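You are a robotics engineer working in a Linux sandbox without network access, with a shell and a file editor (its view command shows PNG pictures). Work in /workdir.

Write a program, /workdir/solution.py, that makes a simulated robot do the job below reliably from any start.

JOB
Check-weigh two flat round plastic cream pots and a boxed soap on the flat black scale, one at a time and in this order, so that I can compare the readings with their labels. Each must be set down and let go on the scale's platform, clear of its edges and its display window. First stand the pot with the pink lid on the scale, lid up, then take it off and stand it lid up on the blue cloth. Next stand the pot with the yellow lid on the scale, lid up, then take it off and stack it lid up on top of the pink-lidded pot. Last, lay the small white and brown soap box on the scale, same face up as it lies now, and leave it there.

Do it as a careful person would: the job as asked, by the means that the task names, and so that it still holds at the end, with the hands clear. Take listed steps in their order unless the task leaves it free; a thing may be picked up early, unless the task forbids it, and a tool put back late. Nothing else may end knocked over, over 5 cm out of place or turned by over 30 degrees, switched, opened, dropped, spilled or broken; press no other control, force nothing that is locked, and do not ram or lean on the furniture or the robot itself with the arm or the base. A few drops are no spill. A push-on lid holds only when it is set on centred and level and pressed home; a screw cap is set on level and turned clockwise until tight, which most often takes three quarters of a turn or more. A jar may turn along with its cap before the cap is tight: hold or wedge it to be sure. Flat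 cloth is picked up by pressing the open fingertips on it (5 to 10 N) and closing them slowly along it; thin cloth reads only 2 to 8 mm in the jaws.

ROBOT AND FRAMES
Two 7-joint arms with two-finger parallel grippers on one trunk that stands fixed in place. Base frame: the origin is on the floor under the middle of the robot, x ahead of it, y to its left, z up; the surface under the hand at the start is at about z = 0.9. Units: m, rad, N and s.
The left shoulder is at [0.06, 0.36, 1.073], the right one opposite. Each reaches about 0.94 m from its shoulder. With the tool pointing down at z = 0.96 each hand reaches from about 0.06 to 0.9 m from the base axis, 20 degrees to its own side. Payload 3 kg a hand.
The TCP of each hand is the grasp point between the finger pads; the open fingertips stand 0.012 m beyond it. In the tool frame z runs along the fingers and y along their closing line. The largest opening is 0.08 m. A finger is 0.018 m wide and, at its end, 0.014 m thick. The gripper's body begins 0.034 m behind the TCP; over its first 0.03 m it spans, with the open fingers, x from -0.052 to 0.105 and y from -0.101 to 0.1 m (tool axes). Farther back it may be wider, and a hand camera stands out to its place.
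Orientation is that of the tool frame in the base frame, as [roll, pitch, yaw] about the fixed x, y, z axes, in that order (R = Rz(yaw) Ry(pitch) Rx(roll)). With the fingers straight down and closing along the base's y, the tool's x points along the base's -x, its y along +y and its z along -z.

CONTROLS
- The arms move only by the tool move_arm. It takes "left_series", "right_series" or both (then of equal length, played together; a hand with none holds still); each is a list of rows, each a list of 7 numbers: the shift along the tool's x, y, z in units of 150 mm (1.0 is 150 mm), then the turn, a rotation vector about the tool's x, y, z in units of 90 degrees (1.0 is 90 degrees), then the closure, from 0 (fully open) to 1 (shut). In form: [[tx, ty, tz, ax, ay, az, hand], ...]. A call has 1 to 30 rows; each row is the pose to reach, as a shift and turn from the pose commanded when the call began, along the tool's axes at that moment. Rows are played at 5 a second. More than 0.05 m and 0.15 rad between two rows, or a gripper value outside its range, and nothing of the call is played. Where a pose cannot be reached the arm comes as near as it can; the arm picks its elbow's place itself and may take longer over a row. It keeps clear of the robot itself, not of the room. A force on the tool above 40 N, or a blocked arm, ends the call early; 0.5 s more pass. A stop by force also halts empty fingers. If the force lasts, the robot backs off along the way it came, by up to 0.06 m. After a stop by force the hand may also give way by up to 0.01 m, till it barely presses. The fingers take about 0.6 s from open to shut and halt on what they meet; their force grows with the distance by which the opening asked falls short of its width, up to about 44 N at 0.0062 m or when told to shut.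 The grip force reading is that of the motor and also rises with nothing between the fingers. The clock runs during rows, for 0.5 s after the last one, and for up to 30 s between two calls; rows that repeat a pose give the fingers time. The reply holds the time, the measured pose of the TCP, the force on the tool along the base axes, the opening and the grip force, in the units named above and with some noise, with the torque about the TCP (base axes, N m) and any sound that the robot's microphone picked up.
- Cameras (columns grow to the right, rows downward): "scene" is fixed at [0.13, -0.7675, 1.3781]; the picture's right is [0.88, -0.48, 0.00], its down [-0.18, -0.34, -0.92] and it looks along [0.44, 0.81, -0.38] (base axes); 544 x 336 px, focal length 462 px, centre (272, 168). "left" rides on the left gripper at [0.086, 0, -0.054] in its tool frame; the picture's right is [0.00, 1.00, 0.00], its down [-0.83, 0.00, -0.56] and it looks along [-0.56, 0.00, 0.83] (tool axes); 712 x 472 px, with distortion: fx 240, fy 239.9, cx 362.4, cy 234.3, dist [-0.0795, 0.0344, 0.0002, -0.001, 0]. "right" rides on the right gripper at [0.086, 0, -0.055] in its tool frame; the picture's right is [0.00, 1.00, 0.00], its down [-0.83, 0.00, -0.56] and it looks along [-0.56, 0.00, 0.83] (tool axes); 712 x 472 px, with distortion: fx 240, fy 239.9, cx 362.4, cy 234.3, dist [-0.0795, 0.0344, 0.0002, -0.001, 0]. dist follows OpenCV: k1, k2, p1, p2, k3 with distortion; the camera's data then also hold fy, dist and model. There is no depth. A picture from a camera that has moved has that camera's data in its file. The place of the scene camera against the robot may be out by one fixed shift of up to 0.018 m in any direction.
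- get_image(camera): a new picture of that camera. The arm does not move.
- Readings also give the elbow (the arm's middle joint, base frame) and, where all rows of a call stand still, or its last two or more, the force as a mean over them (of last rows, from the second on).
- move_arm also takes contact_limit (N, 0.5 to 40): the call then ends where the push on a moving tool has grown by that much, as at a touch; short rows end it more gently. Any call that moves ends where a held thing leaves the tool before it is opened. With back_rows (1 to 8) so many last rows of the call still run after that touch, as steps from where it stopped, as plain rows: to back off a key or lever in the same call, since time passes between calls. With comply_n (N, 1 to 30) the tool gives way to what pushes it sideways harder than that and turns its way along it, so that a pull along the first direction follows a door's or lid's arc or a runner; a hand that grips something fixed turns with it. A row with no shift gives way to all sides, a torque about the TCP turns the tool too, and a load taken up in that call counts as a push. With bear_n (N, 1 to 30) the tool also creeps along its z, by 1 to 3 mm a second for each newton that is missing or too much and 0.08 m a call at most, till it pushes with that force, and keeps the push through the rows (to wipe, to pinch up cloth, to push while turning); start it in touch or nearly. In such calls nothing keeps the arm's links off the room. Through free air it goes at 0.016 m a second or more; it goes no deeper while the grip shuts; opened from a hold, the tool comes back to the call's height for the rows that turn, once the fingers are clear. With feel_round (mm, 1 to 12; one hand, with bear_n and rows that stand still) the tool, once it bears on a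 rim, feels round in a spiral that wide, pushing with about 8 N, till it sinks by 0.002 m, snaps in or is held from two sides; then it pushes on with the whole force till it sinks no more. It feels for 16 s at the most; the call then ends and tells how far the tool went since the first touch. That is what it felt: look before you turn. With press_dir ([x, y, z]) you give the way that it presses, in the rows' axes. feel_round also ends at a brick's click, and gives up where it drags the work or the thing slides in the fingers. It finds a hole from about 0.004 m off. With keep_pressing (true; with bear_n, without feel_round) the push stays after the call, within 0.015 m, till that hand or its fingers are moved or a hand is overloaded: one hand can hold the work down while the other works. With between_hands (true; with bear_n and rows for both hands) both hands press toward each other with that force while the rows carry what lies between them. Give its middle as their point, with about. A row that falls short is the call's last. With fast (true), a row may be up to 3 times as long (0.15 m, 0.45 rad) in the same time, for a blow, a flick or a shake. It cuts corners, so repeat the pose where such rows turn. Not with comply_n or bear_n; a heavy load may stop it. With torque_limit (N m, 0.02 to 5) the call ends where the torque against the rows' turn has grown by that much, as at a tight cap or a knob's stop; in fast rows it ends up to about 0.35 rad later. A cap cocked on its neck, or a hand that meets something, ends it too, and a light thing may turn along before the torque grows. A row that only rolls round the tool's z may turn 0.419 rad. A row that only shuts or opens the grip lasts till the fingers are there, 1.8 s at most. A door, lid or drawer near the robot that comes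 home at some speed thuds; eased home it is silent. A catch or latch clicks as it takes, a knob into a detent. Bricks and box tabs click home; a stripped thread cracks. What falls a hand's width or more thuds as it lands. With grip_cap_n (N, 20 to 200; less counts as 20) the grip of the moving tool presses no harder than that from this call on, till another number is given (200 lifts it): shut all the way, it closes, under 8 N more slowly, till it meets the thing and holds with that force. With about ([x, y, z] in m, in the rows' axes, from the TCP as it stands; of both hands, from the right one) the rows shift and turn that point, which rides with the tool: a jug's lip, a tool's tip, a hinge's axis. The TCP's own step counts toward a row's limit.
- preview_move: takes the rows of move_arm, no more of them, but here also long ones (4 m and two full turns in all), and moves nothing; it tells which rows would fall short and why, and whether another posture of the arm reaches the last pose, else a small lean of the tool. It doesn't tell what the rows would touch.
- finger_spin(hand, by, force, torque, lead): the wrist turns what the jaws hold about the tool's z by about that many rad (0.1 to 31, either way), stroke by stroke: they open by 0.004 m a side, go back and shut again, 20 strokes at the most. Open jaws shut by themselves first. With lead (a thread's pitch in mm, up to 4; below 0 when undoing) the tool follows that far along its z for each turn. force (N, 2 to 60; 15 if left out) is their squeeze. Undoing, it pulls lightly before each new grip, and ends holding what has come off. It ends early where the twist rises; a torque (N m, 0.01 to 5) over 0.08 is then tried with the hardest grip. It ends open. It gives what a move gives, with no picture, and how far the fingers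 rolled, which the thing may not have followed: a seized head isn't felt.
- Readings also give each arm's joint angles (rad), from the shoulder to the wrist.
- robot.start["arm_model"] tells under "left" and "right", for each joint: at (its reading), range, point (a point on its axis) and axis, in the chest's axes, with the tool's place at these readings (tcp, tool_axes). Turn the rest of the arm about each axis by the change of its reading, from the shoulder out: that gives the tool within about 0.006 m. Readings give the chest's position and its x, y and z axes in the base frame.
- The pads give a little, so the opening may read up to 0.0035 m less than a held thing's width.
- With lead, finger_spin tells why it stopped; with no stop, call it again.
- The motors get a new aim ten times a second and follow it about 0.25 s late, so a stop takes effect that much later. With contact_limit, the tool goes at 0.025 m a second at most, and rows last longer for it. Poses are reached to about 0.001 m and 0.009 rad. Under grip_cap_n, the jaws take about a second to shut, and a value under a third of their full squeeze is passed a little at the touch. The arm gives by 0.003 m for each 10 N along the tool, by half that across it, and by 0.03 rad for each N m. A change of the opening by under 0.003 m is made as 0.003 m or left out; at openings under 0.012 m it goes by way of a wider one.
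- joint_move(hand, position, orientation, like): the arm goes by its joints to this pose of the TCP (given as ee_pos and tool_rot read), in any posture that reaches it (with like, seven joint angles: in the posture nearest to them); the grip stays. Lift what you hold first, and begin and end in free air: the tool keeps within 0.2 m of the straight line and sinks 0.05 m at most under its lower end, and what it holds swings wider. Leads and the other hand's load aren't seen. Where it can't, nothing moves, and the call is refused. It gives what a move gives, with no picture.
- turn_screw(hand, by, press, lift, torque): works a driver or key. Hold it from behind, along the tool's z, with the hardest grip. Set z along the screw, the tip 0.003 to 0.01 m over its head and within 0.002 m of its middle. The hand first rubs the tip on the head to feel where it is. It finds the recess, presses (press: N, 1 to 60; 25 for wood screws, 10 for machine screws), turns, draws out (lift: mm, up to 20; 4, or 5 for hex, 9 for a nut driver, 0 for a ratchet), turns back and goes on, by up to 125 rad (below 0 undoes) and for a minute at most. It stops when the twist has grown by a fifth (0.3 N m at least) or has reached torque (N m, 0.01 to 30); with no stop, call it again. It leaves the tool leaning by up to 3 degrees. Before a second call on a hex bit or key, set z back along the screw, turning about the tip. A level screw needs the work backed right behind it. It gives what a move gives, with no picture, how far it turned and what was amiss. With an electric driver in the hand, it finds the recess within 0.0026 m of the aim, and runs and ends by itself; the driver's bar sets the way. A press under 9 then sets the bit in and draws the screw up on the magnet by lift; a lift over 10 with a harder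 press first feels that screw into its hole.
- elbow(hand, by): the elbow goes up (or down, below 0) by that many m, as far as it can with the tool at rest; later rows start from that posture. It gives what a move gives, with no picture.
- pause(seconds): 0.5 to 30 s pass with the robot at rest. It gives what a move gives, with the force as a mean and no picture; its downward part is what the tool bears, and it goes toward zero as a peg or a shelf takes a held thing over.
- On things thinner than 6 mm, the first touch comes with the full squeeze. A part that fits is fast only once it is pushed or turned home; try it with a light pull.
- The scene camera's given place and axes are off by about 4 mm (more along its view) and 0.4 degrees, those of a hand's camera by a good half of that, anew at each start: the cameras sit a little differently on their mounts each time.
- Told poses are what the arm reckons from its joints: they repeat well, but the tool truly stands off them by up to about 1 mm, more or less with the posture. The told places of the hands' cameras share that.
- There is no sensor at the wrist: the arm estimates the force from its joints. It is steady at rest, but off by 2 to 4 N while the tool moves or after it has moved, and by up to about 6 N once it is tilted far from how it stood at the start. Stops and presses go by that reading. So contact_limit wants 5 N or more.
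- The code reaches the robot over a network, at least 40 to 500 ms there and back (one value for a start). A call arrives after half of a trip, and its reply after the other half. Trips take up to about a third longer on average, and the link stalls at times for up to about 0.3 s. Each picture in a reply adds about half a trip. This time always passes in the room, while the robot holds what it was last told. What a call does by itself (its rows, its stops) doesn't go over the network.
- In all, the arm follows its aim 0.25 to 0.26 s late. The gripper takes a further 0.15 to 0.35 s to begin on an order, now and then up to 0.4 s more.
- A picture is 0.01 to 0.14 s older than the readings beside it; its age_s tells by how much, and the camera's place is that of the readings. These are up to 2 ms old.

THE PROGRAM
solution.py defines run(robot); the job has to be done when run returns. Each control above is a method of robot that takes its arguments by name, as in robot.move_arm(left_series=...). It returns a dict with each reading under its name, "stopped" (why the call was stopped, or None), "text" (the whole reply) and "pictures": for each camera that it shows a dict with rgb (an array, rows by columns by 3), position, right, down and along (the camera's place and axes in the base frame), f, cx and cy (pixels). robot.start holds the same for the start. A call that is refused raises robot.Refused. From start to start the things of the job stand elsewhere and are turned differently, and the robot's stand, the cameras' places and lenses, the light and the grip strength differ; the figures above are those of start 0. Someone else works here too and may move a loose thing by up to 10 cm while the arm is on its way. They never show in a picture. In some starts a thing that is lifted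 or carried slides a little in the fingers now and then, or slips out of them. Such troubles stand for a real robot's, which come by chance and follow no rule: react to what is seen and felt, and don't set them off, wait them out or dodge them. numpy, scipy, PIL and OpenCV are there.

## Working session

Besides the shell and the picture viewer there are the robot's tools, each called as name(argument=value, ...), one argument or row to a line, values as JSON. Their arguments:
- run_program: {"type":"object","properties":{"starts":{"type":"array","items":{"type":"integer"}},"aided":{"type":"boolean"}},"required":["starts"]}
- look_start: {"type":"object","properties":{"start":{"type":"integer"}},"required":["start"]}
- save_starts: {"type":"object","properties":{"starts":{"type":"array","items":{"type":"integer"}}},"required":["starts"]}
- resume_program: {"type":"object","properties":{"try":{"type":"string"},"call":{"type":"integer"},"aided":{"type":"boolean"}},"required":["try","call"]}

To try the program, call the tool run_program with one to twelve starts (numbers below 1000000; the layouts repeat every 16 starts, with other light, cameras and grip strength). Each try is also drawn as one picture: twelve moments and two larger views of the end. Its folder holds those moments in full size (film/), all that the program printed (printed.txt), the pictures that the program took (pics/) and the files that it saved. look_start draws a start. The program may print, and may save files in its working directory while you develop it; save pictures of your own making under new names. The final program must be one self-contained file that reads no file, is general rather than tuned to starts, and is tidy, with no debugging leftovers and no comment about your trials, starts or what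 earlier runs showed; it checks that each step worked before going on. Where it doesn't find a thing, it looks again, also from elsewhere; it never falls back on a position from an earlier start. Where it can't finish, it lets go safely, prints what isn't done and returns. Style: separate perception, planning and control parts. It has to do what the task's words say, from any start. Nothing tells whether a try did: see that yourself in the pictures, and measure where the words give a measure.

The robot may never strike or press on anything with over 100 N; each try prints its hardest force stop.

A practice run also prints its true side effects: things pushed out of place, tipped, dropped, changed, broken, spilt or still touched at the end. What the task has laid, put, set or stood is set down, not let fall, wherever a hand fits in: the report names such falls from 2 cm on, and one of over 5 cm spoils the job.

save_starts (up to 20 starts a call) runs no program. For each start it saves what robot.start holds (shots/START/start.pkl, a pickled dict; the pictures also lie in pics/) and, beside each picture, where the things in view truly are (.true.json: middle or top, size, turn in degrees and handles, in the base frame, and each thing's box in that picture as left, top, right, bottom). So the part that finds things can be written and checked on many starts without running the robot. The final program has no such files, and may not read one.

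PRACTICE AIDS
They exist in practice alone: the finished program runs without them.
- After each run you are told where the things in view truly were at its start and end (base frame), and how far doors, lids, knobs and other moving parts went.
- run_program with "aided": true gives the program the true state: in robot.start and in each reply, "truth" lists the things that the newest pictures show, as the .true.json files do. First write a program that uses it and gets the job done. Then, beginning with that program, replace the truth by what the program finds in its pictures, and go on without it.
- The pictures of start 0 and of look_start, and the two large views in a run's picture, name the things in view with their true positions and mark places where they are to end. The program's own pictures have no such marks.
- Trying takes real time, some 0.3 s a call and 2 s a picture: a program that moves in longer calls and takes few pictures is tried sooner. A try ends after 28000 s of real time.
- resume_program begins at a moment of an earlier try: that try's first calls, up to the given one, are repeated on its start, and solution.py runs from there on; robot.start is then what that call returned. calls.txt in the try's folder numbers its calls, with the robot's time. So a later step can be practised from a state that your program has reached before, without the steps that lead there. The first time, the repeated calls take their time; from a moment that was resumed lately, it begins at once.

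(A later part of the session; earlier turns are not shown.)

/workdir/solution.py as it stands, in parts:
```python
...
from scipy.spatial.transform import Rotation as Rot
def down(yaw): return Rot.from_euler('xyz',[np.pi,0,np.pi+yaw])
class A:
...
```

run_program(
  starts=[1,3,14],
  aided=true,
)

```text
start 1: the program ran to its end; ended at 109 s after 90 calls; force stops 0; side effects: none; picture: runs/003_start1/film.png
truly, at the start (base frame, m): face cream jar middle [0.44, -0.2, 0.925], turned -90.0 degrees; bathroom scale pan top [0.475, 0.105, 0.924], turned -90.0 degrees; blue cleaning cloth middle [0.735, -0.44, 0.903], its own corners [[0.627, -0.308, 0.909], [0.602, -0.54, 0.903], [0.837, -0.562, 0.905], [0.86, -0.335, 0.904]], 100% lying open; small cream jar middle [0.48, -0.34, 0.925], turned -90.0 degrees; soap box middle [0.496, 0.324, 0.917], turned -114.0 degrees; dryer switch middle [0.733, 0.11, 0.957], slid to -0.0 (shut 0.0, open 0.012); lid middle [0.48, -0.34, 0.948], turned -90.0 degrees; sapphire ring middle [0.688, 0.313, 0.906], turned -50.0 degrees; ring dish middle [0.68, 0.33, 0.909], turned -90.0 degrees; hair dryer middle [0.726, 0.065, 0.931], turned -90.0 degrees; gold band ring middle [0.675, 0.344, 0.906], turned -50.0 degrees; bathroom scale middle [0.457, 0.105, 0.912], turned -90.0 degrees; lid middle [0.44, -0.2, 0.948], turned -90.0 degrees; cleaner start key middle [0.759, 0.458, 0.97], slid to -0.0 (shut 0.0, open 0.002); dryer cord middle [0.894, 0.139, 0.929]; cleaner lid middle [0.827, 0.5, 1.01], turned to -0.0 degrees (shut 0.0, open 100.0)
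truly, at the end (base frame, m): face cream jar middle [0.715, -0.431, 0.929], turned -90.0 degrees; bathroom scale pan top [0.475, 0.105, 0.924], turned -90.0 degrees; blue cleaning cloth middle [0.735, -0.44, 0.903], its own corners [[0.627, -0.308, 0.909], [0.602, -0.54, 0.903], [0.837, -0.562, 0.905], [0.86, -0.335, 0.904]], 100% lying open; small cream jar middle [0.715, -0.431, 0.981], turned -90.0 degrees; soap box middle [0.475, 0.105, 0.941], turned -114.0 degrees; lid middle [0.715, -0.431, 1.005], turned -90.0 degrees; bathroom scale middle [0.457, 0.105, 0.912], turned -90.0 degrees; lid middle [0.715, -0.431, 0.952], turned -90.0 degrees; gold band ring middle [0.675, 0.344, 0.906], turned -50.0 degrees; ring dish middle [0.68, 0.33, 0.909], turned -90.0 degrees; sapphire ring middle [0.688, 0.313, 0.906], turned -50.0 degrees; gold bangle middle [0.65, 0.5, 0.902], turned -50.0 degrees; cleaner start key middle [0.759, 0.458, 0.97], slid to -0.0 (shut 0.0, open 0.002); comb middle [0.74, -0.195, 0.902], turned -38.0 degrees; orange toothbrush middle [0.716, -0.126, 0.904], turned 65.0 degrees
truly, parts that move: dryer switch slides from 0 (shut) to 12 (open) mm: -0 at the start, -0 to -0 on the way, -0 at the end; cleaner start key slides from 0 (shut) to 2 (open) mm: -0 at the start, -0 to -0 on the way, -0 at the end; cleaner lid turns from 0 (shut) to 100 (open) degrees: -0 at the start, -0 to -0 on the way, -0 at the end; top dressing drawer slides from 0 (shut) to 420 (open) mm: 0 at the start, 0 to 0 on the way, 0 at the end
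o [0.715, -0.431, 0.9767] | 81.4 [0.7148, -0.4308, 0.985] [-3.142, -0.003, -3.14] [0.2, -1.6, -1.1] 0.063 18.2 stopped in row 7 (right hand): the force on the tool changed by as much as was asked; the commanded pose now lies on the row's line, as far along as the tool got []
grip 0 | 82.8 [0.7148, -0.4308, 0.9848] [-3.142, -0.003, -3.14] [0.2, -1.7, -0.2] 0.08 0.1 None []
go [0.715, -0.431, 1.087] | 84.6 [0.7145, -0.4314, 1.087] [-3.142, -0.002, -3.14] [0.3, -1.7, -1.9] 0.08 0.1 None []
   TRUTH small cream jar [0.715, -0.431, 0.981] -90.0 0
look placed stack small cream jar
go [0.615, -0.431, 1.12] | 86.1 [0.6149, -0.4305, 1.1194] [-3.141, 0.0, 3.142] [1.3, -2.7, -1.6] 0.08 0.1 None []
look stack check
go [0.45, -0.3, 1.2] | 88.1 [0.4505, -0.2991, 1.198] [-3.138, 0.005, 3.139] [1.1, -1.9, -1.0] 0.08 0.1 None []
go [0.496, 0.324, 1.037] | 90.5 [0.4955, 0.3239, 1.0366] [3.142, 0.0, -1.985] [-1.3, -1.6, 0.8] 0.08 0.0 None []
look hover soap box
go [0.496, 0.324, 0.962] | 91.7 [0.4953, 0.3245, 0.9632] [-3.142, 0.0, -1.997] [-0.4, -2.2, 2.2] 0.08 0.0 None []
look low soap box
go [0.496, 0.324, 0.92] | 94.2 [0.4966, 0.3239, 0.9187] [3.14, -0.001, -1.988] [-2.8, -1.1, 0.5] 0.08 0.1 None []
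grip 1 | 96.3 [0.4964, 0.3238, 0.9193] [3.14, -0.001, -1.988] [-3.1, -1.3, 3.0] 0.0614 18.2 None []
go [0.4964, 0.3238, 0.9633] | 98.2 [0.4968, 0.3249, 0.9631] [3.14, -0.001, -1.988] [-0.9, -0.5, 1.4] 0.0614 17.5 None []
   TRUTH soap box [0.497, 0.325, 0.961] -114.0 0
look lifted soap box
go [0.475, 0.105, 0.9633] | 100.6 [0.4743, 0.1039, 0.9625] [-3.14, 0.003, -1.989] [0.3, -1.0, -0.5] 0.0614 17.7 None []
   TRUTH soap box [0.474, 0.104, 0.96] -114.0 0
look above scale soap box
go [0.475, 0.105, 0.9553] | 101.5 [0.4753, 0.1058, 0.9558] [-3.14, 0.003, -1.989] [-0.6, -0.8, -0.4] 0.0614 18.0 None []
go [0.475, 0.105, 0.9353] | 103.3 [0.4756, 0.1054, 0.9431] [3.141, -0.002, -1.989] [0.0, -0.4, -0.3] 0.0614 17.9 stopped in row 6 (left hand): the force on the tool changed by as much as was asked; the commanded pose now lies on the row's line, as far along as the tool got []
grip 0 | 104.5 [0.4756, 0.1054, 0.9432] [3.141, -0.002, -1.989] [0.0, -0.3, 0.7] 0.08 0.1 None []
go [0.475, 0.105, 1.054] | 106.3 [0.4745, 0.1052, 1.0543] [3.141, -0.002, -1.989] [-2.0, -0.9, 0.2] 0.08 0.1 None []
   TRUTH soap box [0.475, 0.105, 0.941] -114.0 0
look placed scale soap box
go [0.42, 0.35, 1.2] | 108.8 [0.4204, 0.3501, 1.1997] [-3.14, 0.007, 3.133] [-1.5, -1.0, -0.4] 0.08 0.1 None []
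look final

start 3: the program ran to its end; ended at 127 s after 90 calls; force stops 0; side effects: none; picture: runs/003_start3/film.png
truly, at the start (base frame, m): face cream jar middle [0.49, -0.15, 0.925], turned -90.0 degrees; bathroom scale pan top [0.525, 0.155, 0.924], turned -90.0 degrees; blue cleaning cloth middle [0.785, -0.39, 0.903], its own corners [[0.677, -0.258, 0.909], [0.652, -0.49, 0.903], [0.887, -0.512, 0.905], [0.91, -0.285, 0.904]], 100% lying open; small cream jar middle [0.53, -0.29, 0.925], turned -90.0 degrees; soap box middle [0.421, 0.418, 0.917], turned -88.0 degrees; lid middle [0.53, -0.29, 0.948], turned -90.0 degrees; bathroom scale middle [0.507, 0.155, 0.912], turned -90.0 degrees; lid middle [0.49, -0.15, 0.948], turned -90.0 degrees; dryer switch middle [0.783, 0.16, 0.957], slid to -0.0 (shut 0.0, open 0.012); hair dryer middle [0.776, 0.115, 0.931], turned -90.0 degrees
truly, at the end (base frame, m): face cream jar middle [0.765, -0.379, 0.929], turned -90.0 degrees; bathroom scale pan top [0.525, 0.155, 0.924], turned -90.0 degrees; blue cleaning cloth middle [0.785, -0.39, 0.903], its own corners [[0.677, -0.258, 0.909], [0.652, -0.49, 0.903], [0.887, -0.512, 0.905], [0.91, -0.285, 0.904]], 100% lying open; small cream jar middle [0.767, -0.379, 0.982], turned -91.0 degrees; soap box middle [0.525, 0.155, 0.941], turned -88.0 degrees; bathroom scale middle [0.507, 0.155, 0.912], turned -90.0 degrees; lid middle [0.767, -0.379, 1.005], turned -91.0 degrees; lid middle [0.765, -0.379, 0.952], turned -90.0 degrees; gold band ring middle [0.725, 0.394, 0.906], turned -50.0 degrees; ring dish middle [0.73, 0.38, 0.909], turned -90.0 degrees; sapphire ring middle [0.738, 0.363, 0.906], turned -50.0 degrees
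truly, parts that move: dryer switch slides from 0 (shut) to 12 (open) mm: -0 at the start, -0 to -0 on the way, -0 at the end; top dressing drawer slides from 0 (shut) to 420 (open) mm: 0 at the start, 0 to 0 on the way, 0 at the end; spray bottle trigger turns from 0 (shut) to 20 (open) degrees: -0 at the start, -0 to -0 on the way, -0 at the end; cleaner start key slides from 0 (shut) to 2 (open) mm: -0 at the start, -0 to -0 on the way, -0 at the end; second dressing drawer slides from 0 (shut) to 420 (open) mm: 0 at the start, 0 to 0 on the way, 0 at the end
3, -0.1] 0.0629 20.0 None []
go [0.765, -0.38, 0.9762] | 92.9 [0.7654, -0.3796, 0.9848] [3.141, 0.002, 3.14] [-0.6, 0.2, 0.4] 0.0629 19.4 stopped in row 7 (right hand): the force on the tool changed by as much as was asked; the commanded pose now lies on the row's line, as far along as the tool got []
grip 0 | 94.4 [0.7652, -0.3798, 0.9835] [3.141, 0.002, 3.138] [-0.3, 0.1, 0.5] 0.0799 0.0 None []
go [0.765, -0.38, 1.087] | 96.4 [0.7648, -0.3793, 1.0871] [-3.141, -0.005, -3.134] [-0.3, -0.8, -0.7] 0.0799 0.0 None []
   TRUTH small cream jar [0.767, -0.379, 0.982] -91.0 0
look placed stack small cream jar
go [0.665, -0.38, 1.12] | 98.8 [0.6655, -0.3789, 1.1205] [3.14, 0.0, 3.138] [-0.9, 0.5, 0.5] 0.0799 0.0 None []
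look stack check
go [0.45, -0.3, 1.2] | 102.1 [0.4498, -0.3009, 1.1986] [-3.136, 0.0, 3.14] [0.6, 0.0, -0.3] 0.0799 0.1 None []
go [0.421, 0.418, 1.037] | 105.2 [0.4213, 0.4175, 1.0363] [-3.14, 0.004, 1.606] [0.7, -0.2, 1.8] 0.08 0.1 None []
look hover soap box
go [0.421, 0.418, 0.962] | 106.8 [0.4204, 0.419, 0.9626] [-3.14, -0.005, 1.606] [-1.1, 0.0, 1.3] 0.08 0.1 None []
look low soap box
go [0.421, 0.418, 0.92] | 109.6 [0.4218, 0.4183, 0.9202] [3.138, 0.0, 1.606] [-2.4, -0.5, 1.6] 0.08 0.0 None []
grip 1 | 111.7 [0.4217, 0.4184, 0.92] [3.138, 0.0, 1.606] [-2.3, -0.3, 1.9] 0.0614 17.7 None []
go [0.4217, 0.4184, 0.964] | 113.1 [0.4218, 0.4182, 0.9638] [3.14, 0.0, 1.604] [-1.5, -0.7, -1.3] 0.0614 17.2 None []
   TRUTH soap box [0.421, 0.418, 0.96] -88.0 0
look lifted soap box
go [0.525, 0.155, 0.964] | 116.2 [0.5247, 0.1544, 0.9637] [-3.14, 0.0, 1.604] [-0.7, 1.2, 0.6] 0.0614 17.7 None []
   TRUTH soap box [0.525, 0.154, 0.961] -88.0 0
look above scale soap box
go [0.525, 0.155, 0.956] | 117.5 [0.5254, 0.1554, 0.957] [-3.14, 0.002, 1.606] [0.1, 0.7, 0.8] 0.0614 17.5 None []
go [0.525, 0.155, 0.936] | 119.7 [0.5253, 0.1553, 0.9442] [3.138, 0.002, 1.606] [-0.4, -0.7, 2.1] 0.0614 18.0 stopped in row 7 (left hand): the force on the tool changed by as much as was asked; the commanded pose now lies on the row's line, as far along as the tool got []
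grip 0 | 121.2 [0.5253, 0.1553, 0.9442] [3.138, 0.002, 1.606] [-0.4, -0.5, 2.7] 0.08 0.1 None []
go [0.525, 0.155, 1.054] | 123.2 [0.5246, 0.1545, 1.0542] [-3.136, -0.005, 1.606] [0.5, 0.6, 0.6] 0.08 0.0 None []
   TRUTH soap box [0.525, 0.155, 0.941] -88.0 0
look placed scale soap box
go [0.42, 0.35, 1.2] | 126.7 [0.4193, 0.3501, 1.1996] [-3.136, 0.005, -3.138] [-0.5, 0.5, 0.1] 0.08 0.1 None []
look final

start 14: the program ran to its end; ended at 112 s after 90 calls; force stops 0; side effects: none; picture: runs/003_start14/film.png
truly, at the start (base frame, m): face cream jar middle [0.54, -0.2, 0.925], turned -90.0 degrees; bathroom scale pan top [0.575, 0.105, 0.924], turned -90.0 degrees; blue cleaning cloth middle [0.835, -0.44, 0.903], its own corners [[0.727, -0.308, 0.909], [0.702, -0.54, 0.903], [0.937, -0.562, 0.905], [0.96, -0.335, 0.904]], 100% lying open; small cream jar middle [0.58, -0.34, 0.925], turned -90.0 degrees; soap box middle [0.637, 0.399, 0.917], turned -120.0 degrees; lid middle [0.58, -0.34, 0.948], turned -90.0 degrees; lid middle [0.54, -0.2, 0.948], turned -90.0 degrees; bathroom scale middle [0.557, 0.105, 0.912], turned -90.0 degrees; comb middle [0.84, -0.195, 0.902], turned -38.0 degrees; orange toothbrush middle [0.816, -0.126, 0.904], turned 65.0 degrees; dryer switch middle [0.833, 0.11, 0.957], slid to -0.0 (shut 0.0, open 0.012); sapphire ring middle [0.788, 0.313, 0.906], turned -50.0 degrees; ring dish middle [0.78, 0.33, 0.909], turned -90.0 degrees; gold band ring middle [0.775, 0.344, 0.906], turned -50.0 degrees
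truly, at the end (base frame, m): face cream jar middle [0.816, -0.43, 0.929], turned -90.0 degrees; bathroom scale pan top [0.575, 0.105, 0.924], turned -90.0 degrees; blue cleaning cloth middle [0.835, -0.44, 0.903], its own corners [[0.727, -0.308, 0.909], [0.702, -0.54, 0.903], [0.937, -0.562, 0.905], [0.96, -0.335, 0.904]], 100% lying open; small cream jar middle [0.816, -0.43, 0.981], turned -90.0 degrees; soap box middle [0.575, 0.105, 0.941], turned -120.0 degrees; bathroom scale middle [0.557, 0.105, 0.912], turned -90.0 degrees; lid middle [0.816, -0.43, 1.005], turned -90.0 degrees
truly, parts that move: dryer switch slides from 0 (shut) to 12 (open) mm: -0 at the start, -0 to -0 on the way, -0 at the end; top dressing drawer slides from 0 (shut) to 420 (open) mm: 0 at the start, 0 to 0 on the way, 0 at the end; cleaner start key slides from 0 (shut) to 2 (open) mm: -0 at the start, -0 to -0 on the way, -0 at the end; cleaner lid turns from 0 (shut) to 100 (open) degrees: -0 at the start, -0 to -0 on the way, -0 at the end; second dressing drawer slides from 0 (shut) to 420 (open) mm: 0 at the start, 0 to 0 on the way, 0 at the end
9 17.9 None []
go [0.816, -0.43, 0.9764] | 83.2 [0.8164, -0.4303, 0.9839] [3.136, -0.002, -3.138] [1.1, 1.1, 0.8] 0.0629 17.9 stopped in row 6 (right hand): the force on the tool changed by as much as was asked; the commanded pose now lies on the row's line, as far along as the tool got []
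grip 0 | 84.6 [0.8164, -0.4303, 0.984] [3.136, -0.002, -3.138] [1.1, 1.3, 0.5] 0.0798 0.1 None []
go [0.816, -0.43, 1.087] | 86.4 [0.8158, -0.4292, 1.0864] [-3.138, 0.002, 3.136] [-0.4, 1.4, -0.8] 0.0798 0.0 None []
   TRUTH small cream jar [0.816, -0.43, 0.981] -90.0 0
look placed stack small cream jar
go [0.716, -0.43, 1.12] | 87.8 [0.716, -0.431, 1.1199] [3.135, -0.002, -3.138] [0.7, 0.2, 0.2] 0.0798 0.0 None []
look stack check
go [0.45, -0.3, 1.2] | 90.2 [0.4499, -0.299, 1.199] [-3.136, 0.003, -3.14] [0.0, 1.5, 1.8] 0.0798 0.0 None []
go [0.637, 0.399, 1.037] | 92.6 [0.6368, 0.3986, 1.0373] [3.138, 0.002, -2.091] [0.2, 1.4, -0.1] 0.08 0.0 None []
look hover soap box
go [0.637, 0.399, 0.962] | 93.8 [0.6373, 0.3993, 0.9618] [-3.14, 0.002, -2.094] [0.4, 1.0, 0.5] 0.08 0.0 None []
look low soap box
go [0.637, 0.399, 0.92] | 96.2 [0.6372, 0.3982, 0.92] [-3.14, 0.002, -2.094] [0.0, 0.4, 0.5] 0.08 0.0 None []
grip 1 | 98.4 [0.6372, 0.3985, 0.9201] [-3.14, 0.002, -2.094] [0.5, 0.6, 0.2] 0.0614 17.5 None []
go [0.6372, 0.3985, 0.9641] | 99.6 [0.6367, 0.3991, 0.9641] [-3.138, -0.007, -2.094] [1.6, 0.4, -1.6] 0.0614 17.2 None []
   TRUTH soap box [0.637, 0.4, 0.961] -120.0 0
look lifted soap box
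go [0.575, 0.105, 0.9641] | 102.6 [0.574, 0.1052, 0.9633] [-3.141, 0.004, -2.1] [0.8, -0.7, -0.3] 0.0614 17.1 None []
   TRUTH soap box [0.573, 0.106, 0.959] -120.0 0
look above scale soap box
go [0.575, 0.105, 0.9561] | 103.7 [0.575, 0.1051, 0.9558] [3.142, -0.004, -2.091] [-0.1, -2.0, -0.6] 0.0614 17.4 None []
go [0.575, 0.105, 0.9361] | 105.5 [0.5754, 0.1046, 0.9441] [-3.141, -0.002, -2.095] [0.1, -0.4, 0.7] 0.0614 17.2 stopped in row 6 (left hand): the force on the tool changed by as much as was asked; the commanded pose now lies on the row's line, as far along as the tool got []
grip 0 | 106.9 [0.5755, 0.1047, 0.9442] [-3.141, -0.002, -2.095] [0.0, -0.3, 0.8] 0.08 0.1 None []
go [0.575, 0.105, 1.054] | 108.7 [0.574, 0.1051, 1.0542] [-3.141, -0.002, -2.095] [0.0, 0.7, 0.3] 0.08 0.1 None []
   TRUTH soap box [0.575, 0.105, 0.941] -120.0 0
look placed scale soap box
go [0.42, 0.35, 1.2] | 111.3 [0.4205, 0.348, 1.2007] [3.138, 0.002, 3.136] [1.2, 1.0, 0.5] 0.08 0.0 None []
look final
```

```bash
cd /workdir; sed -i 's/^def down(yaw)/import builtins\ndef print(*a):\n    with open("log.txt","a") as f: builtins.print(*a,file=f)\ndef down(yaw)/' solution.py; cp solution.py collect.py; ls runs/003_start1
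```

```text
calls.txt
film
film.png
log.pkl
pics
printed.txt
solution.py
```

run_program(
  starts=[2,4,5,6,7,8,9,10,11,12],
  aided=true,
)

```text
start 2: the program ran to its end; ended at 127 s after 90 calls; force stops 0; side effects: none; picture: runs/004_start2/film.png
truly, at the start (base frame, m): face cream jar middle [0.49, -0.2, 0.925], turned -90.0 degrees; bathroom scale pan top [0.525, 0.105, 0.924], turned -90.0 degrees; blue cleaning cloth middle [0.785, -0.44, 0.903], its own corners [[0.677, -0.308, 0.909], [0.652, -0.54, 0.903], [0.887, -0.562, 0.905], [0.91, -0.335, 0.904]], 100% lying open; small cream jar middle [0.53, -0.34, 0.925], turned -90.0 degrees; soap box middle [0.454, 0.358, 0.917], turned 0.0 degrees; lid middle [0.53, -0.34, 0.948], turned -90.0 degrees; lid middle [0.49, -0.2, 0.948], turned -90.0 degrees; bathroom scale middle [0.507, 0.105, 0.912], turned -90.0 degrees; dryer switch middle [0.783, 0.11, 0.957], slid to -0.0 (shut 0.0, open 0.012); comb middle [0.79, -0.195, 0.902], turned -38.0 degrees; orange toothbrush middle [0.766, -0.126, 0.904], turned 65.0 degrees; hair dryer middle [0.776, 0.065, 0.931], turned -90.0 degrees; sapphire ring middle [0.738, 0.313, 0.906], turned -50.0 degrees
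truly, at the end (base frame, m): face cream jar middle [0.764, -0.43, 0.929], turned -90.0 degrees; bathroom scale pan top [0.525, 0.105, 0.924], turned -90.0 degrees; blue cleaning cloth middle [0.785, -0.44, 0.903], its own corners [[0.677, -0.308, 0.909], [0.652, -0.54, 0.903], [0.887, -0.562, 0.905], [0.91, -0.335, 0.904]], 100% lying open; small cream jar middle [0.764, -0.43, 0.982], turned -90.0 degrees; soap box middle [0.526, 0.105, 0.941], turned 0.0 degrees; bathroom scale middle [0.507, 0.105, 0.912], turned -90.0 degrees; lid middle [0.764, -0.43, 1.005], turned -90.0 degrees; lid middle [0.764, -0.43, 0.952], turned -90.0 degrees; gold band ring middle [0.725, 0.344, 0.906], turned -50.0 degrees; ring dish middle [0.73, 0.33, 0.909], turned -90.0 degrees; sapphire ring middle [0.738, 0.313, 0.906], turned -50.0 degrees; gold bangle middle [0.7, 0.5, 0.902], turned -50.0 degrees
truly, parts that move: dryer switch slides from 0 (shut) to 12 (open) mm: -0 at the start, -0 to -0 on the way, -0 at the end; top dressing drawer slides from 0 (shut) to 420 (open) mm: 0 at the start, 0 to 0 on the way, 0 at the end; cleaner start key slides from 0 (shut) to 2 (open) mm: -0 at the start, -0 to -0 on the way, -0 at the end; cleaner lid turns from 0 (shut) to 100 (open) degrees: -0 at the start, -0 to -0 on the way, -0 at the end; second dressing drawer slides from 0 (shut) to 420 (open) mm: 0 at the start, 0 to 0 on the way, 0 at the end

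start 4: the program ran to its end; ended at 110 s after 90 calls; force stops 0; side effects: none; picture: runs/004_start4/film.png
truly, at the start (base frame, m): face cream jar middle [0.49, -0.15, 0.925], turned -90.0 degrees; bathroom scale pan top [0.525, 0.155, 0.924], turned -90.0 degrees; blue cleaning cloth middle [0.785, -0.39, 0.903], its own corners [[0.677, -0.259, 0.909], [0.652, -0.49, 0.903], [0.887, -0.512, 0.905], [0.91, -0.285, 0.904]], 100% lying open; small cream jar middle [0.53, -0.29, 0.925], turned -90.0 degrees; soap box middle [0.485, 0.387, 0.917], turned 10.0 degrees; lid middle [0.53, -0.29, 0.948], turned -90.0 degrees; lid middle [0.49, -0.15, 0.948], turned -90.0 degrees; dryer switch middle [0.783, 0.16, 0.957], slid to -0.0 (shut 0.0, open 0.012); bathroom scale middle [0.507, 0.155, 0.912], turned -90.0 degrees; hair dryer middle [0.776, 0.114, 0.931], turned -90.0 degrees; sapphire ring middle [0.738, 0.363, 0.906], turned -50.0 degrees; ring dish middle [0.73, 0.38, 0.909], turned -90.0 degrees; gold band ring middle [0.725, 0.394, 0.906], turned -50.0 degrees; comb middle [0.79, -0.145, 0.902], turned -38.0 degrees; orange toothbrush middle [0.766, -0.077, 0.904], turned 65.0 degrees; cleaner start key middle [0.809, 0.508, 0.97], slid to -0.0 (shut 0.0, open 0.002)
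truly, at the end (base frame, m): face cream jar middle [0.765, -0.381, 0.929], turned -90.0 degrees; bathroom scale pan top [0.525, 0.155, 0.924], turned -90.0 degrees; blue cleaning cloth middle [0.785, -0.39, 0.903], its own corners [[0.677, -0.259, 0.909], [0.652, -0.49, 0.903], [0.887, -0.512, 0.905], [0.91, -0.285, 0.904]], 100% lying open; small cream jar middle [0.764, -0.38, 0.982], turned -90.0 degrees; soap box middle [0.525, 0.154, 0.941], turned 10.0 degrees; bathroom scale middle [0.507, 0.155, 0.912], turned -90.0 degrees; lid middle [0.764, -0.38, 1.005], turned -90.0 degrees; lid middle [0.765, -0.381, 0.952], turned -90.0 degrees; gold band ring middle [0.725, 0.394, 0.906], turned -50.0 degrees; ring dish middle [0.73, 0.38, 0.909], turned -90.0 degrees; sapphire ring middle [0.738, 0.363, 0.906], turned -50.0 degrees
truly, parts that move: dryer switch slides from 0 (shut) to 12 (open) mm: -0 at the start, -0 to -0 on the way, -0 at the end; cleaner start key slides from 0 (shut) to 2 (open) mm: -0 at the start, -0 to -0 on the way, -0 at the end; top dressing drawer slides from 0 (shut) to 420 (open) mm: 0 at the start, 0 to 0 on the way, 0 at the end; cleaner lid turns from 0 (shut) to 100 (open) degrees: -0 at the start, -0 to -0 on the way, -0 at the end

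start 5: the program ran to its end; ended at 121 s after 90 calls; force stops 0; side effects: none; picture: runs/004_start5/film.png
truly, at the start (base frame, m): face cream jar middle [0.44, -0.2, 0.925], turned -90.0 degrees; bathroom scale pan top [0.475, 0.105, 0.924], turned -90.0 degrees; blue cleaning cloth middle [0.735, -0.44, 0.903], its own corners [[0.627, -0.308, 0.909], [0.602, -0.54, 0.903], [0.837, -0.562, 0.905], [0.86, -0.335, 0.904]], 100% lying open; small cream jar middle [0.48, -0.34, 0.925], turned -90.0 degrees; soap box middle [0.479, 0.359, 0.917], turned -15.0 degrees; dryer switch middle [0.733, 0.11, 0.957], slid to -0.0 (shut 0.0, open 0.012); hair dryer middle [0.726, 0.064, 0.931], turned -90.0 degrees; lid middle [0.48, -0.34, 0.948], turned -90.0 degrees; bathroom scale middle [0.457, 0.105, 0.912], turned -90.0 degrees; lid middle [0.44, -0.2, 0.948], turned -90.0 degrees; sapphire ring middle [0.688, 0.313, 0.906], turned -50.0 degrees; dryer cord middle [0.894, 0.139, 0.929]; ring dish middle [0.68, 0.33, 0.909], turned -90.0 degrees; gold band ring middle [0.675, 0.344, 0.906], turned -50.0 degrees; orange toothbrush middle [0.716, -0.127, 0.904], turned 65.0 degrees; comb middle [0.74, -0.195, 0.902], turned -38.0 degrees
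truly, at the end (base frame, m): face cream jar middle [0.715, -0.431, 0.929], turned -89.0 degrees; bathroom scale pan top [0.475, 0.105, 0.924], turned -90.0 degrees; blue cleaning cloth middle [0.735, -0.44, 0.903], its own corners [[0.627, -0.309, 0.909], [0.602, -0.54, 0.903], [0.837, -0.562, 0.905], [0.86, -0.335, 0.904]], 100% lying open; small cream jar middle [0.715, -0.432, 0.982], turned -90.0 degrees; soap box middle [0.475, 0.105, 0.941], turned -14.0 degrees; lid middle [0.715, -0.432, 1.005], turned -90.0 degrees; bathroom scale middle [0.457, 0.105, 0.912], turned -90.0 degrees; lid middle [0.715, -0.431, 0.952], turned -89.0 degrees; gold band ring middle [0.675, 0.344, 0.906], turned -50.0 degrees; ring dish middle [0.68, 0.33, 0.909], turned -90.0 degrees; sapphire ring middle [0.688, 0.313, 0.906], turned -50.0 degrees; gold bangle middle [0.65, 0.5, 0.902], turned -50.0 degrees; cleaner start key middle [0.759, 0.458, 0.97], slid to -0.0 (shut 0.0, open 0.002); comb middle [0.74, -0.195, 0.902], turned -38.0 degrees; orange toothbrush middle [0.716, -0.127, 0.904], turned 65.0 degrees
truly, parts that move: dryer switch slides from 0 (shut) to 12 (open) mm: -0 at the start, -0 to -0 on the way, -0 at the end; cleaner start key slides from 0 (shut) to 2 (open) mm: -0 at the start, -0 to -0 on the way, -0 at the end; cleaner lid turns from 0 (shut) to 100 (open) degrees: -0 at the start, -0 to -0 on the way, -0 at the end; top dressing drawer slides from 0 (shut) to 420 (open) mm: 0 at the start, 0 to 0 on the way, 0 at the end

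start 6: the program ran to its end; ended at 129 s after 90 calls; force stops 0; side effects: none; picture: runs/004_start6/film.png
truly, at the start (base frame, m): face cream jar middle [0.49, -0.2, 0.925], turned -90.0 degrees; bathroom scale pan top [0.525, 0.105, 0.924], turned -90.0 degrees; blue cleaning cloth middle [0.785, -0.44, 0.903], its own corners [[0.677, -0.308, 0.909], [0.652, -0.54, 0.903], [0.887, -0.562, 0.905], [0.91, -0.335, 0.904]], 100% lying open; small cream jar middle [0.53, -0.34, 0.925], turned -90.0 degrees; soap box middle [0.503, 0.359, 0.917], turned -173.0 degrees; lid middle [0.53, -0.34, 0.948], turned -90.0 degrees; bathroom scale middle [0.507, 0.105, 0.912], turned -90.0 degrees; lid middle [0.49, -0.2, 0.948], turned -90.0 degrees; dryer switch middle [0.783, 0.11, 0.957], slid to -0.0 (shut 0.0, open 0.012); hair dryer middle [0.776, 0.065, 0.931], turned -90.0 degrees; sapphire ring middle [0.738, 0.313, 0.906], turned -50.0 degrees; ring dish middle [0.73, 0.33, 0.909], turned -90.0 degrees; gold band ring middle [0.725, 0.344, 0.906], turned -50.0 degrees; orange toothbrush middle [0.766, -0.126, 0.904], turned 65.0 degrees
truly, at the end (base frame, m): face cream jar middle [0.766, -0.43, 0.928], turned -91.0 degrees; bathroom scale pan top [0.525, 0.105, 0.924], turned -90.0 degrees; blue cleaning cloth middle [0.785, -0.44, 0.903], its own corners [[0.677, -0.308, 0.909], [0.652, -0.54, 0.903], [0.887, -0.562, 0.905], [0.91, -0.335, 0.904]], 100% lying open; small cream jar middle [0.766, -0.429, 0.981], turned -89.0 degrees; soap box middle [0.525, 0.105, 0.941], turned -173.0 degrees; bathroom scale middle [0.507, 0.105, 0.912], turned -90.0 degrees; lid middle [0.766, -0.429, 1.005], turned -89.0 degrees; lid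 middle [0.766, -0.43, 0.952], turned -91.0 degrees; gold band ring middle [0.725, 0.344, 0.906], turned -50.0 degrees; ring dish middle [0.73, 0.33, 0.909], turned -90.0 degrees; sapphire ring middle [0.738, 0.313, 0.906], turned -50.0 degrees; gold bangle middle [0.7, 0.5, 0.902], turned -50.0 degrees
truly, parts that move: dryer switch slides from 0 (shut) to 12 (open) mm: -0 at the start, -0 to -0 on the way, -0 at the end; top dressing drawer slides from 0 (shut) to 420 (open) mm: 0 at the start, 0 to 0 on the way, 0 at the end; cleaner start key slides from 0 (shut) to 2 (open) mm: -0 at the start, -0 to -0 on the way, -0 at the end; cleaner lid turns from 0 (shut) to 100 (open) degrees: -0 at the start, -0 to -0 on the way, -0 at the end; second dressing drawer slides from 0 (shut) to 420 (open) mm: 0 at the start, 0 to 0 on the way, 0 at the end

start 7: the program ran to its end; ended at 113 s after 90 calls; force stops 0; side effects: none; picture: runs/004_start7/film.png
truly, at the start (base frame, m): face cream jar middle [0.49, -0.2, 0.925], turned -90.0 degrees; bathroom scale pan top [0.525, 0.105, 0.924], turned -90.0 degrees; blue cleaning cloth middle [0.785, -0.44, 0.903], its own corners [[0.677, -0.308, 0.909], [0.652, -0.54, 0.903], [0.887, -0.562, 0.905], [0.91, -0.335, 0.904]], 100% lying open; small cream jar middle [0.53, -0.34, 0.925], turned -90.0 degrees; soap box middle [0.578, 0.391, 0.917], turned 90.0 degrees; lid middle [0.53, -0.34, 0.948], turned -90.0 degrees; lid middle [0.49, -0.2, 0.948], turned -90.0 degrees; bathroom scale middle [0.507, 0.105, 0.912], turned -90.0 degrees; dryer switch middle [0.783, 0.11, 0.957], slid to -0.0 (shut 0.0, open 0.012); comb middle [0.79, -0.195, 0.902], turned -38.0 degrees; orange toothbrush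 middle [0.766, -0.126, 0.904], turned 65.0 degrees; sapphire ring middle [0.738, 0.313, 0.906], turned -50.0 degrees; ring dish middle [0.73, 0.33, 0.909], turned -90.0 degrees; gold band ring middle [0.725, 0.344, 0.906], turned -50.0 degrees; hair dryer middle [0.776, 0.065, 0.931], turned -90.0 degrees
truly, at the end (base frame, m): face cream jar middle [0.764, -0.43, 0.928], turned -90.0 degrees; bathroom scale pan top [0.525, 0.105, 0.924], turned -90.0 degrees; blue cleaning cloth middle [0.785, -0.44, 0.903], its own corners [[0.677, -0.308, 0.909], [0.652, -0.54, 0.903], [0.887, -0.562, 0.905], [0.91, -0.335, 0.904]], 100% lying open; small cream jar middle [0.766, -0.429, 0.981], turned -90.0 degrees; soap box middle [0.526, 0.106, 0.941], turned 90.0 degrees; bathroom scale middle [0.507, 0.105, 0.912], turned -90.0 degrees; lid middle [0.766, -0.429, 1.005], turned -90.0 degrees; lid middle [0.765, -0.43, 0.952], turned -90.0 degrees; gold band ring middle [0.725, 0.344, 0.906], turned -50.0 degrees; ring dish middle [0.73, 0.33, 0.909], turned -90.0 degrees; sapphire ring middle [0.738, 0.313, 0.906], turned -50.0 degrees; gold bangle middle [0.7, 0.5, 0.902], turned -50.0 degrees
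truly, parts that move: dryer switch slides from 0 (shut) to 12 (open) mm: -0 at the start, -0 to -0 on the way, -0 at the end; top dressing drawer slides from 0 (shut) to 420 (open) mm: 0 at the start, 0 to 0 on the way, 0 at the end; cleaner start key slides from 0 (shut) to 2 (open) mm: -0 at the start, -0 to -0 on the way, -0 at the end; cleaner lid turns from 0 (shut) to 100 (open) degrees: -0 at the start, -0 to -0 on the way, -0 at the end

start 8: the program ran to its end; ended at 106 s after 90 calls; force stops 0; side effects: none; picture: runs/004_start8/film.png
truly, at the start (base frame, m): face cream jar middle [0.49, -0.15, 0.925], turned -90.0 degrees; bathroom scale pan top [0.525, 0.155, 0.924], turned -90.0 degrees; blue cleaning cloth middle [0.785, -0.39, 0.903], its own corners [[0.677, -0.258, 0.909], [0.652, -0.49, 0.903], [0.887, -0.512, 0.905], [0.91, -0.285, 0.904]], 100% lying open; small cream jar middle [0.53, -0.29, 0.925], turned -90.0 degrees; soap box middle [0.516, 0.428, 0.917], turned 32.0 degrees; lid middle [0.53, -0.29, 0.948], turned -90.0 degrees; bathroom scale middle [0.507, 0.155, 0.912], turned -90.0 degrees; lid middle [0.49, -0.15, 0.948], turned -90.0 degrees; dryer switch middle [0.783, 0.16, 0.957], slid to -0.0 (shut 0.0, open 0.012); sapphire ring middle [0.738, 0.363, 0.906], turned -50.0 degrees; ring dish middle [0.73, 0.38, 0.909], turned -90.0 degrees; gold band ring middle [0.725, 0.394, 0.906], turned -50.0 degrees; hair dryer middle [0.776, 0.115, 0.931], turned -90.0 degrees; comb middle [0.79, -0.145, 0.902], turned -38.0 degrees; orange toothbrush middle [0.766, -0.076, 0.904], turned 65.0 degrees; cleaner start key middle [0.809, 0.508, 0.97], slid to -0.0 (shut 0.0, open 0.002)
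truly, at the end (base frame, m): face cream jar middle [0.764, -0.38, 0.928], turned -90.0 degrees; bathroom scale pan top [0.525, 0.155, 0.924], turned -90.0 degrees; blue cleaning cloth middle [0.785, -0.39, 0.903], its own corners [[0.677, -0.258, 0.909], [0.652, -0.49, 0.903], [0.887, -0.512, 0.905], [0.91, -0.285, 0.904]], 100% lying open; small cream jar middle [0.765, -0.38, 0.981], turned -89.0 degrees; soap box middle [0.524, 0.154, 0.941], turned 32.0 degrees; bathroom scale middle [0.507, 0.155, 0.912], turned -90.0 degrees; lid middle [0.765, -0.38, 1.005], turned -89.0 degrees; lid middle [0.764, -0.38, 0.952], turned -90.0 degrees; gold band ring middle [0.725, 0.394, 0.906], turned -50.0 degrees; ring dish middle [0.73, 0.38, 0.909], turned -90.0 degrees; sapphire ring middle [0.738, 0.363, 0.906], turned -50.0 degrees
truly, parts that move: dryer switch slides from 0 (shut) to 12 (open) mm: -0 at the start, -0 to -0 on the way, -0 at the end; cleaner start key slides from 0 (shut) to 2 (open) mm: -0 at the start, -0 to -0 on the way, -0 at the end; top dressing drawer slides from 0 (shut) to 420 (open) mm: 0 at the start, 0 to 0 on the way, 0 at the end; cleaner lid turns from 0 (shut) to 100 (open) degrees: -0 at the start, -0 to -0 on the way, -0 at the end

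start 9: the program ran to its end; ended at 104 s after 90 calls; force stops 0; side effects: none; picture: runs/004_start9/film.png
truly, at the start (base frame, m): face cream jar middle [0.49, -0.1, 0.925], turned -90.0 degrees; bathroom scale pan top [0.525, 0.205, 0.924], turned -90.0 degrees; blue cleaning cloth middle [0.785, -0.34, 0.903], its own corners [[0.677, -0.208, 0.909], [0.652, -0.44, 0.903], [0.887, -0.462, 0.905], [0.91, -0.235, 0.904]], 100% lying open; small cream jar middle [0.53, -0.24, 0.925], turned -90.0 degrees; soap box middle [0.474, 0.445, 0.917], turned 45.0 degrees; bathroom scale middle [0.507, 0.205, 0.912], turned -90.0 degrees; lid middle [0.53, -0.24, 0.948], turned -90.0 degrees; dryer switch middle [0.783, 0.21, 0.957], slid to -0.0 (shut 0.0, open 0.012); hair dryer middle [0.776, 0.165, 0.931], turned -90.0 degrees; lid middle [0.49, -0.1, 0.948], turned -90.0 degrees; sapphire ring middle [0.738, 0.413, 0.906], turned -50.0 degrees; ring dish middle [0.73, 0.43, 0.909], turned -90.0 degrees; gold band ring middle [0.725, 0.444, 0.906], turned -50.0 degrees; orange toothbrush middle [0.766, -0.026, 0.904], turned 65.0 degrees; comb middle [0.79, -0.095, 0.902], turned -38.0 degrees; dryer cord middle [0.944, 0.239, 0.929]
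truly, at the end (base frame, m): face cream jar middle [0.765, -0.33, 0.929], turned -90.0 degrees; bathroom scale pan top [0.525, 0.205, 0.924], turned -90.0 degrees; blue cleaning cloth middle [0.785, -0.34, 0.903], its own corners [[0.677, -0.208, 0.909], [0.652, -0.44, 0.903], [0.887, -0.462, 0.905], [0.91, -0.235, 0.904]], 100% lying open; small cream jar middle [0.765, -0.331, 0.982], turned -90.0 degrees; soap box middle [0.525, 0.205, 0.941], turned 45.0 degrees; bathroom scale middle [0.507, 0.205, 0.912], turned -90.0 degrees; lid middle [0.765, -0.331, 1.005], turned -90.0 degrees; lid middle [0.765, -0.33, 0.952], turned -90.0 degrees; gold band ring middle [0.725, 0.444, 0.906], turned -50.0 degrees; ring dish middle [0.73, 0.43, 0.909], turned -90.0 degrees; sapphire ring middle [0.738, 0.413, 0.906], turned -50.0 degrees
truly, parts that move: dryer switch slides from 0 (shut) to 12 (open) mm: -0 at the start, -0 to -0 on the way, -0 at the end; top dressing drawer slides from 0 (shut) to 420 (open) mm: 0 at the start, 0 to 0 on the way, 0 at the end; cleaner start key slides from 0 (shut) to 2 (open) mm: -0 at the start, -0 to -0 on the way, -0 at the end; second dressing drawer slides from 0 (shut) to 420 (open) mm: 0 at the start, 0 to 0 on the way, 0 at the end

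start 10: the program ran to its end; ended at 108 s after 90 calls; force stops 0; side effects: none; picture: runs/004_start10/film.png
truly, at the start (base frame, m): face cream jar middle [0.44, -0.15, 0.925], turned -90.0 degrees; bathroom scale pan top [0.475, 0.155, 0.924], turned -90.0 degrees; blue cleaning cloth middle [0.735, -0.39, 0.903], its own corners [[0.627, -0.258, 0.909], [0.602, -0.49, 0.903], [0.837, -0.512, 0.905], [0.86, -0.285, 0.904]], 100% lying open; small cream jar middle [0.48, -0.29, 0.925], turned -90.0 degrees; soap box middle [0.414, 0.394, 0.917], turned -28.0 degrees; lid middle [0.48, -0.29, 0.948], turned -90.0 degrees; lid middle [0.44, -0.15, 0.948], turned -90.0 degrees; bathroom scale middle [0.457, 0.155, 0.912], turned -90.0 degrees; dryer switch middle [0.733, 0.16, 0.957], slid to -0.0 (shut 0.0, open 0.012); sapphire ring middle [0.688, 0.363, 0.906], turned -50.0 degrees; ring dish middle [0.68, 0.38, 0.909], turned -90.0 degrees; gold band ring middle [0.675, 0.394, 0.906], turned -50.0 degrees; hair dryer middle [0.726, 0.114, 0.931], turned -90.0 degrees; comb middle [0.74, -0.145, 0.902], turned -38.0 degrees; orange toothbrush middle [0.716, -0.077, 0.904], turned 65.0 degrees; cleaner start key middle [0.759, 0.508, 0.97], slid to -0.0 (shut 0.0, open 0.002)
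truly, at the end (base frame, m): face cream jar middle [0.714, -0.38, 0.929], turned -90.0 degrees; bathroom scale pan top [0.475, 0.155, 0.924], turned -90.0 degrees; blue cleaning cloth middle [0.735, -0.39, 0.903], its own corners [[0.627, -0.259, 0.909], [0.602, -0.49, 0.903], [0.837, -0.512, 0.905], [0.86, -0.285, 0.904]], 100% lying open; small cream jar middle [0.715, -0.38, 0.981], turned -90.0 degrees; soap box middle [0.476, 0.155, 0.941], turned -28.0 degrees; lid middle [0.715, -0.38, 1.005], turned -90.0 degrees; bathroom scale middle [0.457, 0.155, 0.912], turned -90.0 degrees; lid middle [0.714, -0.38, 0.952], turned -90.0 degrees; gold band ring middle [0.675, 0.394, 0.906], turned -50.0 degrees; ring dish middle [0.68, 0.38, 0.909], turned -90.0 degrees; sapphire ring middle [0.688, 0.363, 0.906], turned -50.0 degrees; gold bangle middle [0.65, 0.55, 0.902], turned -50.0 degrees; dryer switch middle [0.733, 0.16, 0.957], slid to -0.0 (shut 0.0, open 0.012); cleaner start key middle [0.759, 0.508, 0.97], slid to -0.0 (shut 0.0, open 0.002); comb middle [0.74, -0.145, 0.902], turned -38.0 degrees
truly, parts that move: dryer switch slides from 0 (shut) to 12 (open) mm: -0 at the start, -0 to -0 on the way, -0 at the end; cleaner start key slides from 0 (shut) to 2 (open) mm: -0 at the start, -0 to -0 on the way, -0 at the end; top dressing drawer slides from 0 (shut) to 420 (open) mm: 0 at the start, 0 to 0 on the way, 0 at the end; cleaner lid turns from 0 (shut) to 100 (open) degrees: -0 at the start, -0 to -0 on the way, -0 at the end; second dressing drawer slides from 0 (shut) to 420 (open) mm: 0 at the start, 0 to 0 on the way, 0 at the end

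start 11: the program ran to its end; ended at 112 s after 90 calls; force stops 0; side effects: none; picture: runs/004_start11/film.png
truly, at the start (base frame, m): face cream jar middle [0.54, -0.1, 0.925], turned -90.0 degrees; bathroom scale pan top [0.575, 0.205, 0.924], turned -90.0 degrees; blue cleaning cloth middle [0.835, -0.34, 0.903], its own corners [[0.727, -0.208, 0.909], [0.702, -0.44, 0.903], [0.937, -0.462, 0.905], [0.96, -0.235, 0.904]], 100% lying open; small cream jar middle [0.58, -0.24, 0.925], turned -90.0 degrees; soap box middle [0.604, 0.478, 0.917], turned -163.0 degrees; bathroom scale middle [0.557, 0.205, 0.912], turned -90.0 degrees; lid middle [0.58, -0.24, 0.948], turned -90.0 degrees; lid middle [0.54, -0.1, 0.948], turned -90.0 degrees; dryer switch middle [0.833, 0.21, 0.957], slid to -0.0 (shut 0.0, open 0.012); sapphire ring middle [0.788, 0.413, 0.906], turned -50.0 degrees; ring dish middle [0.78, 0.43, 0.909], turned -90.0 degrees; gold band ring middle [0.775, 0.444, 0.906], turned -50.0 degrees; hair dryer middle [0.826, 0.165, 0.931], turned -90.0 degrees
truly, at the end (base frame, m): face cream jar middle [0.815, -0.33, 0.928], turned -90.0 degrees; bathroom scale pan top [0.575, 0.205, 0.924], turned -90.0 degrees; blue cleaning cloth middle [0.835, -0.34, 0.903], its own corners [[0.727, -0.208, 0.909], [0.702, -0.44, 0.903], [0.937, -0.462, 0.905], [0.96, -0.235, 0.904]], 100% lying open; small cream jar middle [0.815, -0.329, 0.981], turned -90.0 degrees; soap box middle [0.575, 0.205, 0.941], turned -163.0 degrees; bathroom scale middle [0.557, 0.205, 0.912], turned -90.0 degrees; lid middle [0.815, -0.329, 1.005], turned -90.0 degrees; lid middle [0.815, -0.33, 0.952], turned -90.0 degrees
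truly, parts that move: dryer switch slides from 0 (shut) to 12 (open) mm: -0 at the start, -0 to -0 on the way, -0 at the end; top dressing drawer slides from 0 (shut) to 420 (open) mm: 0 at the start, 0 to 0 on the way, 0 at the end; cleaner start key slides from 0 (shut) to 2 (open) mm: -0 at the start, -0 to -0 on the way, -0 at the end; cleaner lid turns from 0 (shut) to 100 (open) degrees: -0 at the start, -0 to -0 on the way, -0 at the end; second dressing drawer slides from 0 (shut) to 420 (open) mm: 0 at the start, 0 to 0 on the way, 0 at the end

start 12: the program ran to its end; ended at 131 s after 90 calls; force stops 0; side effects: none; picture: runs/004_start12/film.png
truly, at the start (base frame, m): face cream jar middle [0.44, -0.15, 0.925], turned -90.0 degrees; bathroom scale pan top [0.475, 0.155, 0.924], turned -90.0 degrees; blue cleaning cloth middle [0.735, -0.39, 0.903], its own corners [[0.627, -0.258, 0.909], [0.602, -0.49, 0.903], [0.837, -0.512, 0.905], [0.86, -0.285, 0.904]], 100% lying open; small cream jar middle [0.48, -0.29, 0.925], turned -90.0 degrees; soap box middle [0.527, 0.385, 0.917], turned -127.0 degrees; lid middle [0.48, -0.29, 0.948], turned -90.0 degrees; dryer switch middle [0.733, 0.16, 0.957], slid to -0.0 (shut 0.0, open 0.012); sapphire ring middle [0.688, 0.363, 0.906], turned -50.0 degrees; ring dish middle [0.68, 0.38, 0.909], turned -90.0 degrees; gold band ring middle [0.675, 0.394, 0.906], turned -50.0 degrees; bathroom scale middle [0.457, 0.155, 0.912], turned -90.0 degrees; hair dryer middle [0.726, 0.114, 0.931], turned -90.0 degrees; lid middle [0.44, -0.15, 0.948], turned -90.0 degrees; comb middle [0.74, -0.145, 0.902], turned -38.0 degrees; cleaner start key middle [0.759, 0.508, 0.97], slid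 to -0.0 (shut 0.0, open 0.002); orange toothbrush middle [0.716, -0.077, 0.904], turned 65.0 degrees
truly, at the end (base frame, m): face cream jar middle [0.716, -0.38, 0.928], turned -90.0 degrees; bathroom scale pan top [0.475, 0.155, 0.924], turned -90.0 degrees; blue cleaning cloth middle [0.735, -0.39, 0.903], its own corners [[0.627, -0.259, 0.909], [0.602, -0.49, 0.903], [0.837, -0.512, 0.905], [0.86, -0.285, 0.904]], 100% lying open; small cream jar middle [0.716, -0.378, 0.981], turned -86.0 degrees; soap box middle [0.475, 0.156, 0.941], turned -127.0 degrees; lid middle [0.716, -0.378, 1.005], turned -86.0 degrees; bathroom scale middle [0.457, 0.155, 0.912], turned -90.0 degrees; lid middle [0.716, -0.379, 0.952], turned -90.0 degrees; gold band ring middle [0.675, 0.394, 0.906], turned -50.0 degrees; ring dish middle [0.68, 0.38, 0.909], turned -90.0 degrees; sapphire ring middle [0.688, 0.363, 0.906], turned -50.0 degrees; gold bangle middle [0.65, 0.55, 0.902], turned -50.0 degrees; dryer switch middle [0.733, 0.16, 0.957], slid to -0.0 (shut 0.0, open 0.012); cleaner start key middle [0.759, 0.508, 0.97], slid to -0.0 (shut 0.0, open 0.002); comb middle [0.74, -0.145, 0.902], turned -38.0 degrees
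truly, parts that move: dryer switch slides from 0 (shut) to 12 (open) mm: -0 at the start, -0 to -0 on the way, -0 at the end; cleaner start key slides from 0 (shut) to 2 (open) mm: -0 at the start, -0 to -0 on the way, -0 at the end; top dressing drawer slides from 0 (shut) to 420 (open) mm: 0 at the start, 0 to 0 on the way, 0 at the end; spray bottle trigger turns from 0 (shut) to 20 (open) degrees: -0 at the start, -0 to -0 on the way, -0 at the end; cleaner lid turns from 0 (shut) to 100 (open) degrees: -0 at the start, -0 to -0 on the way, -0 at the end
```

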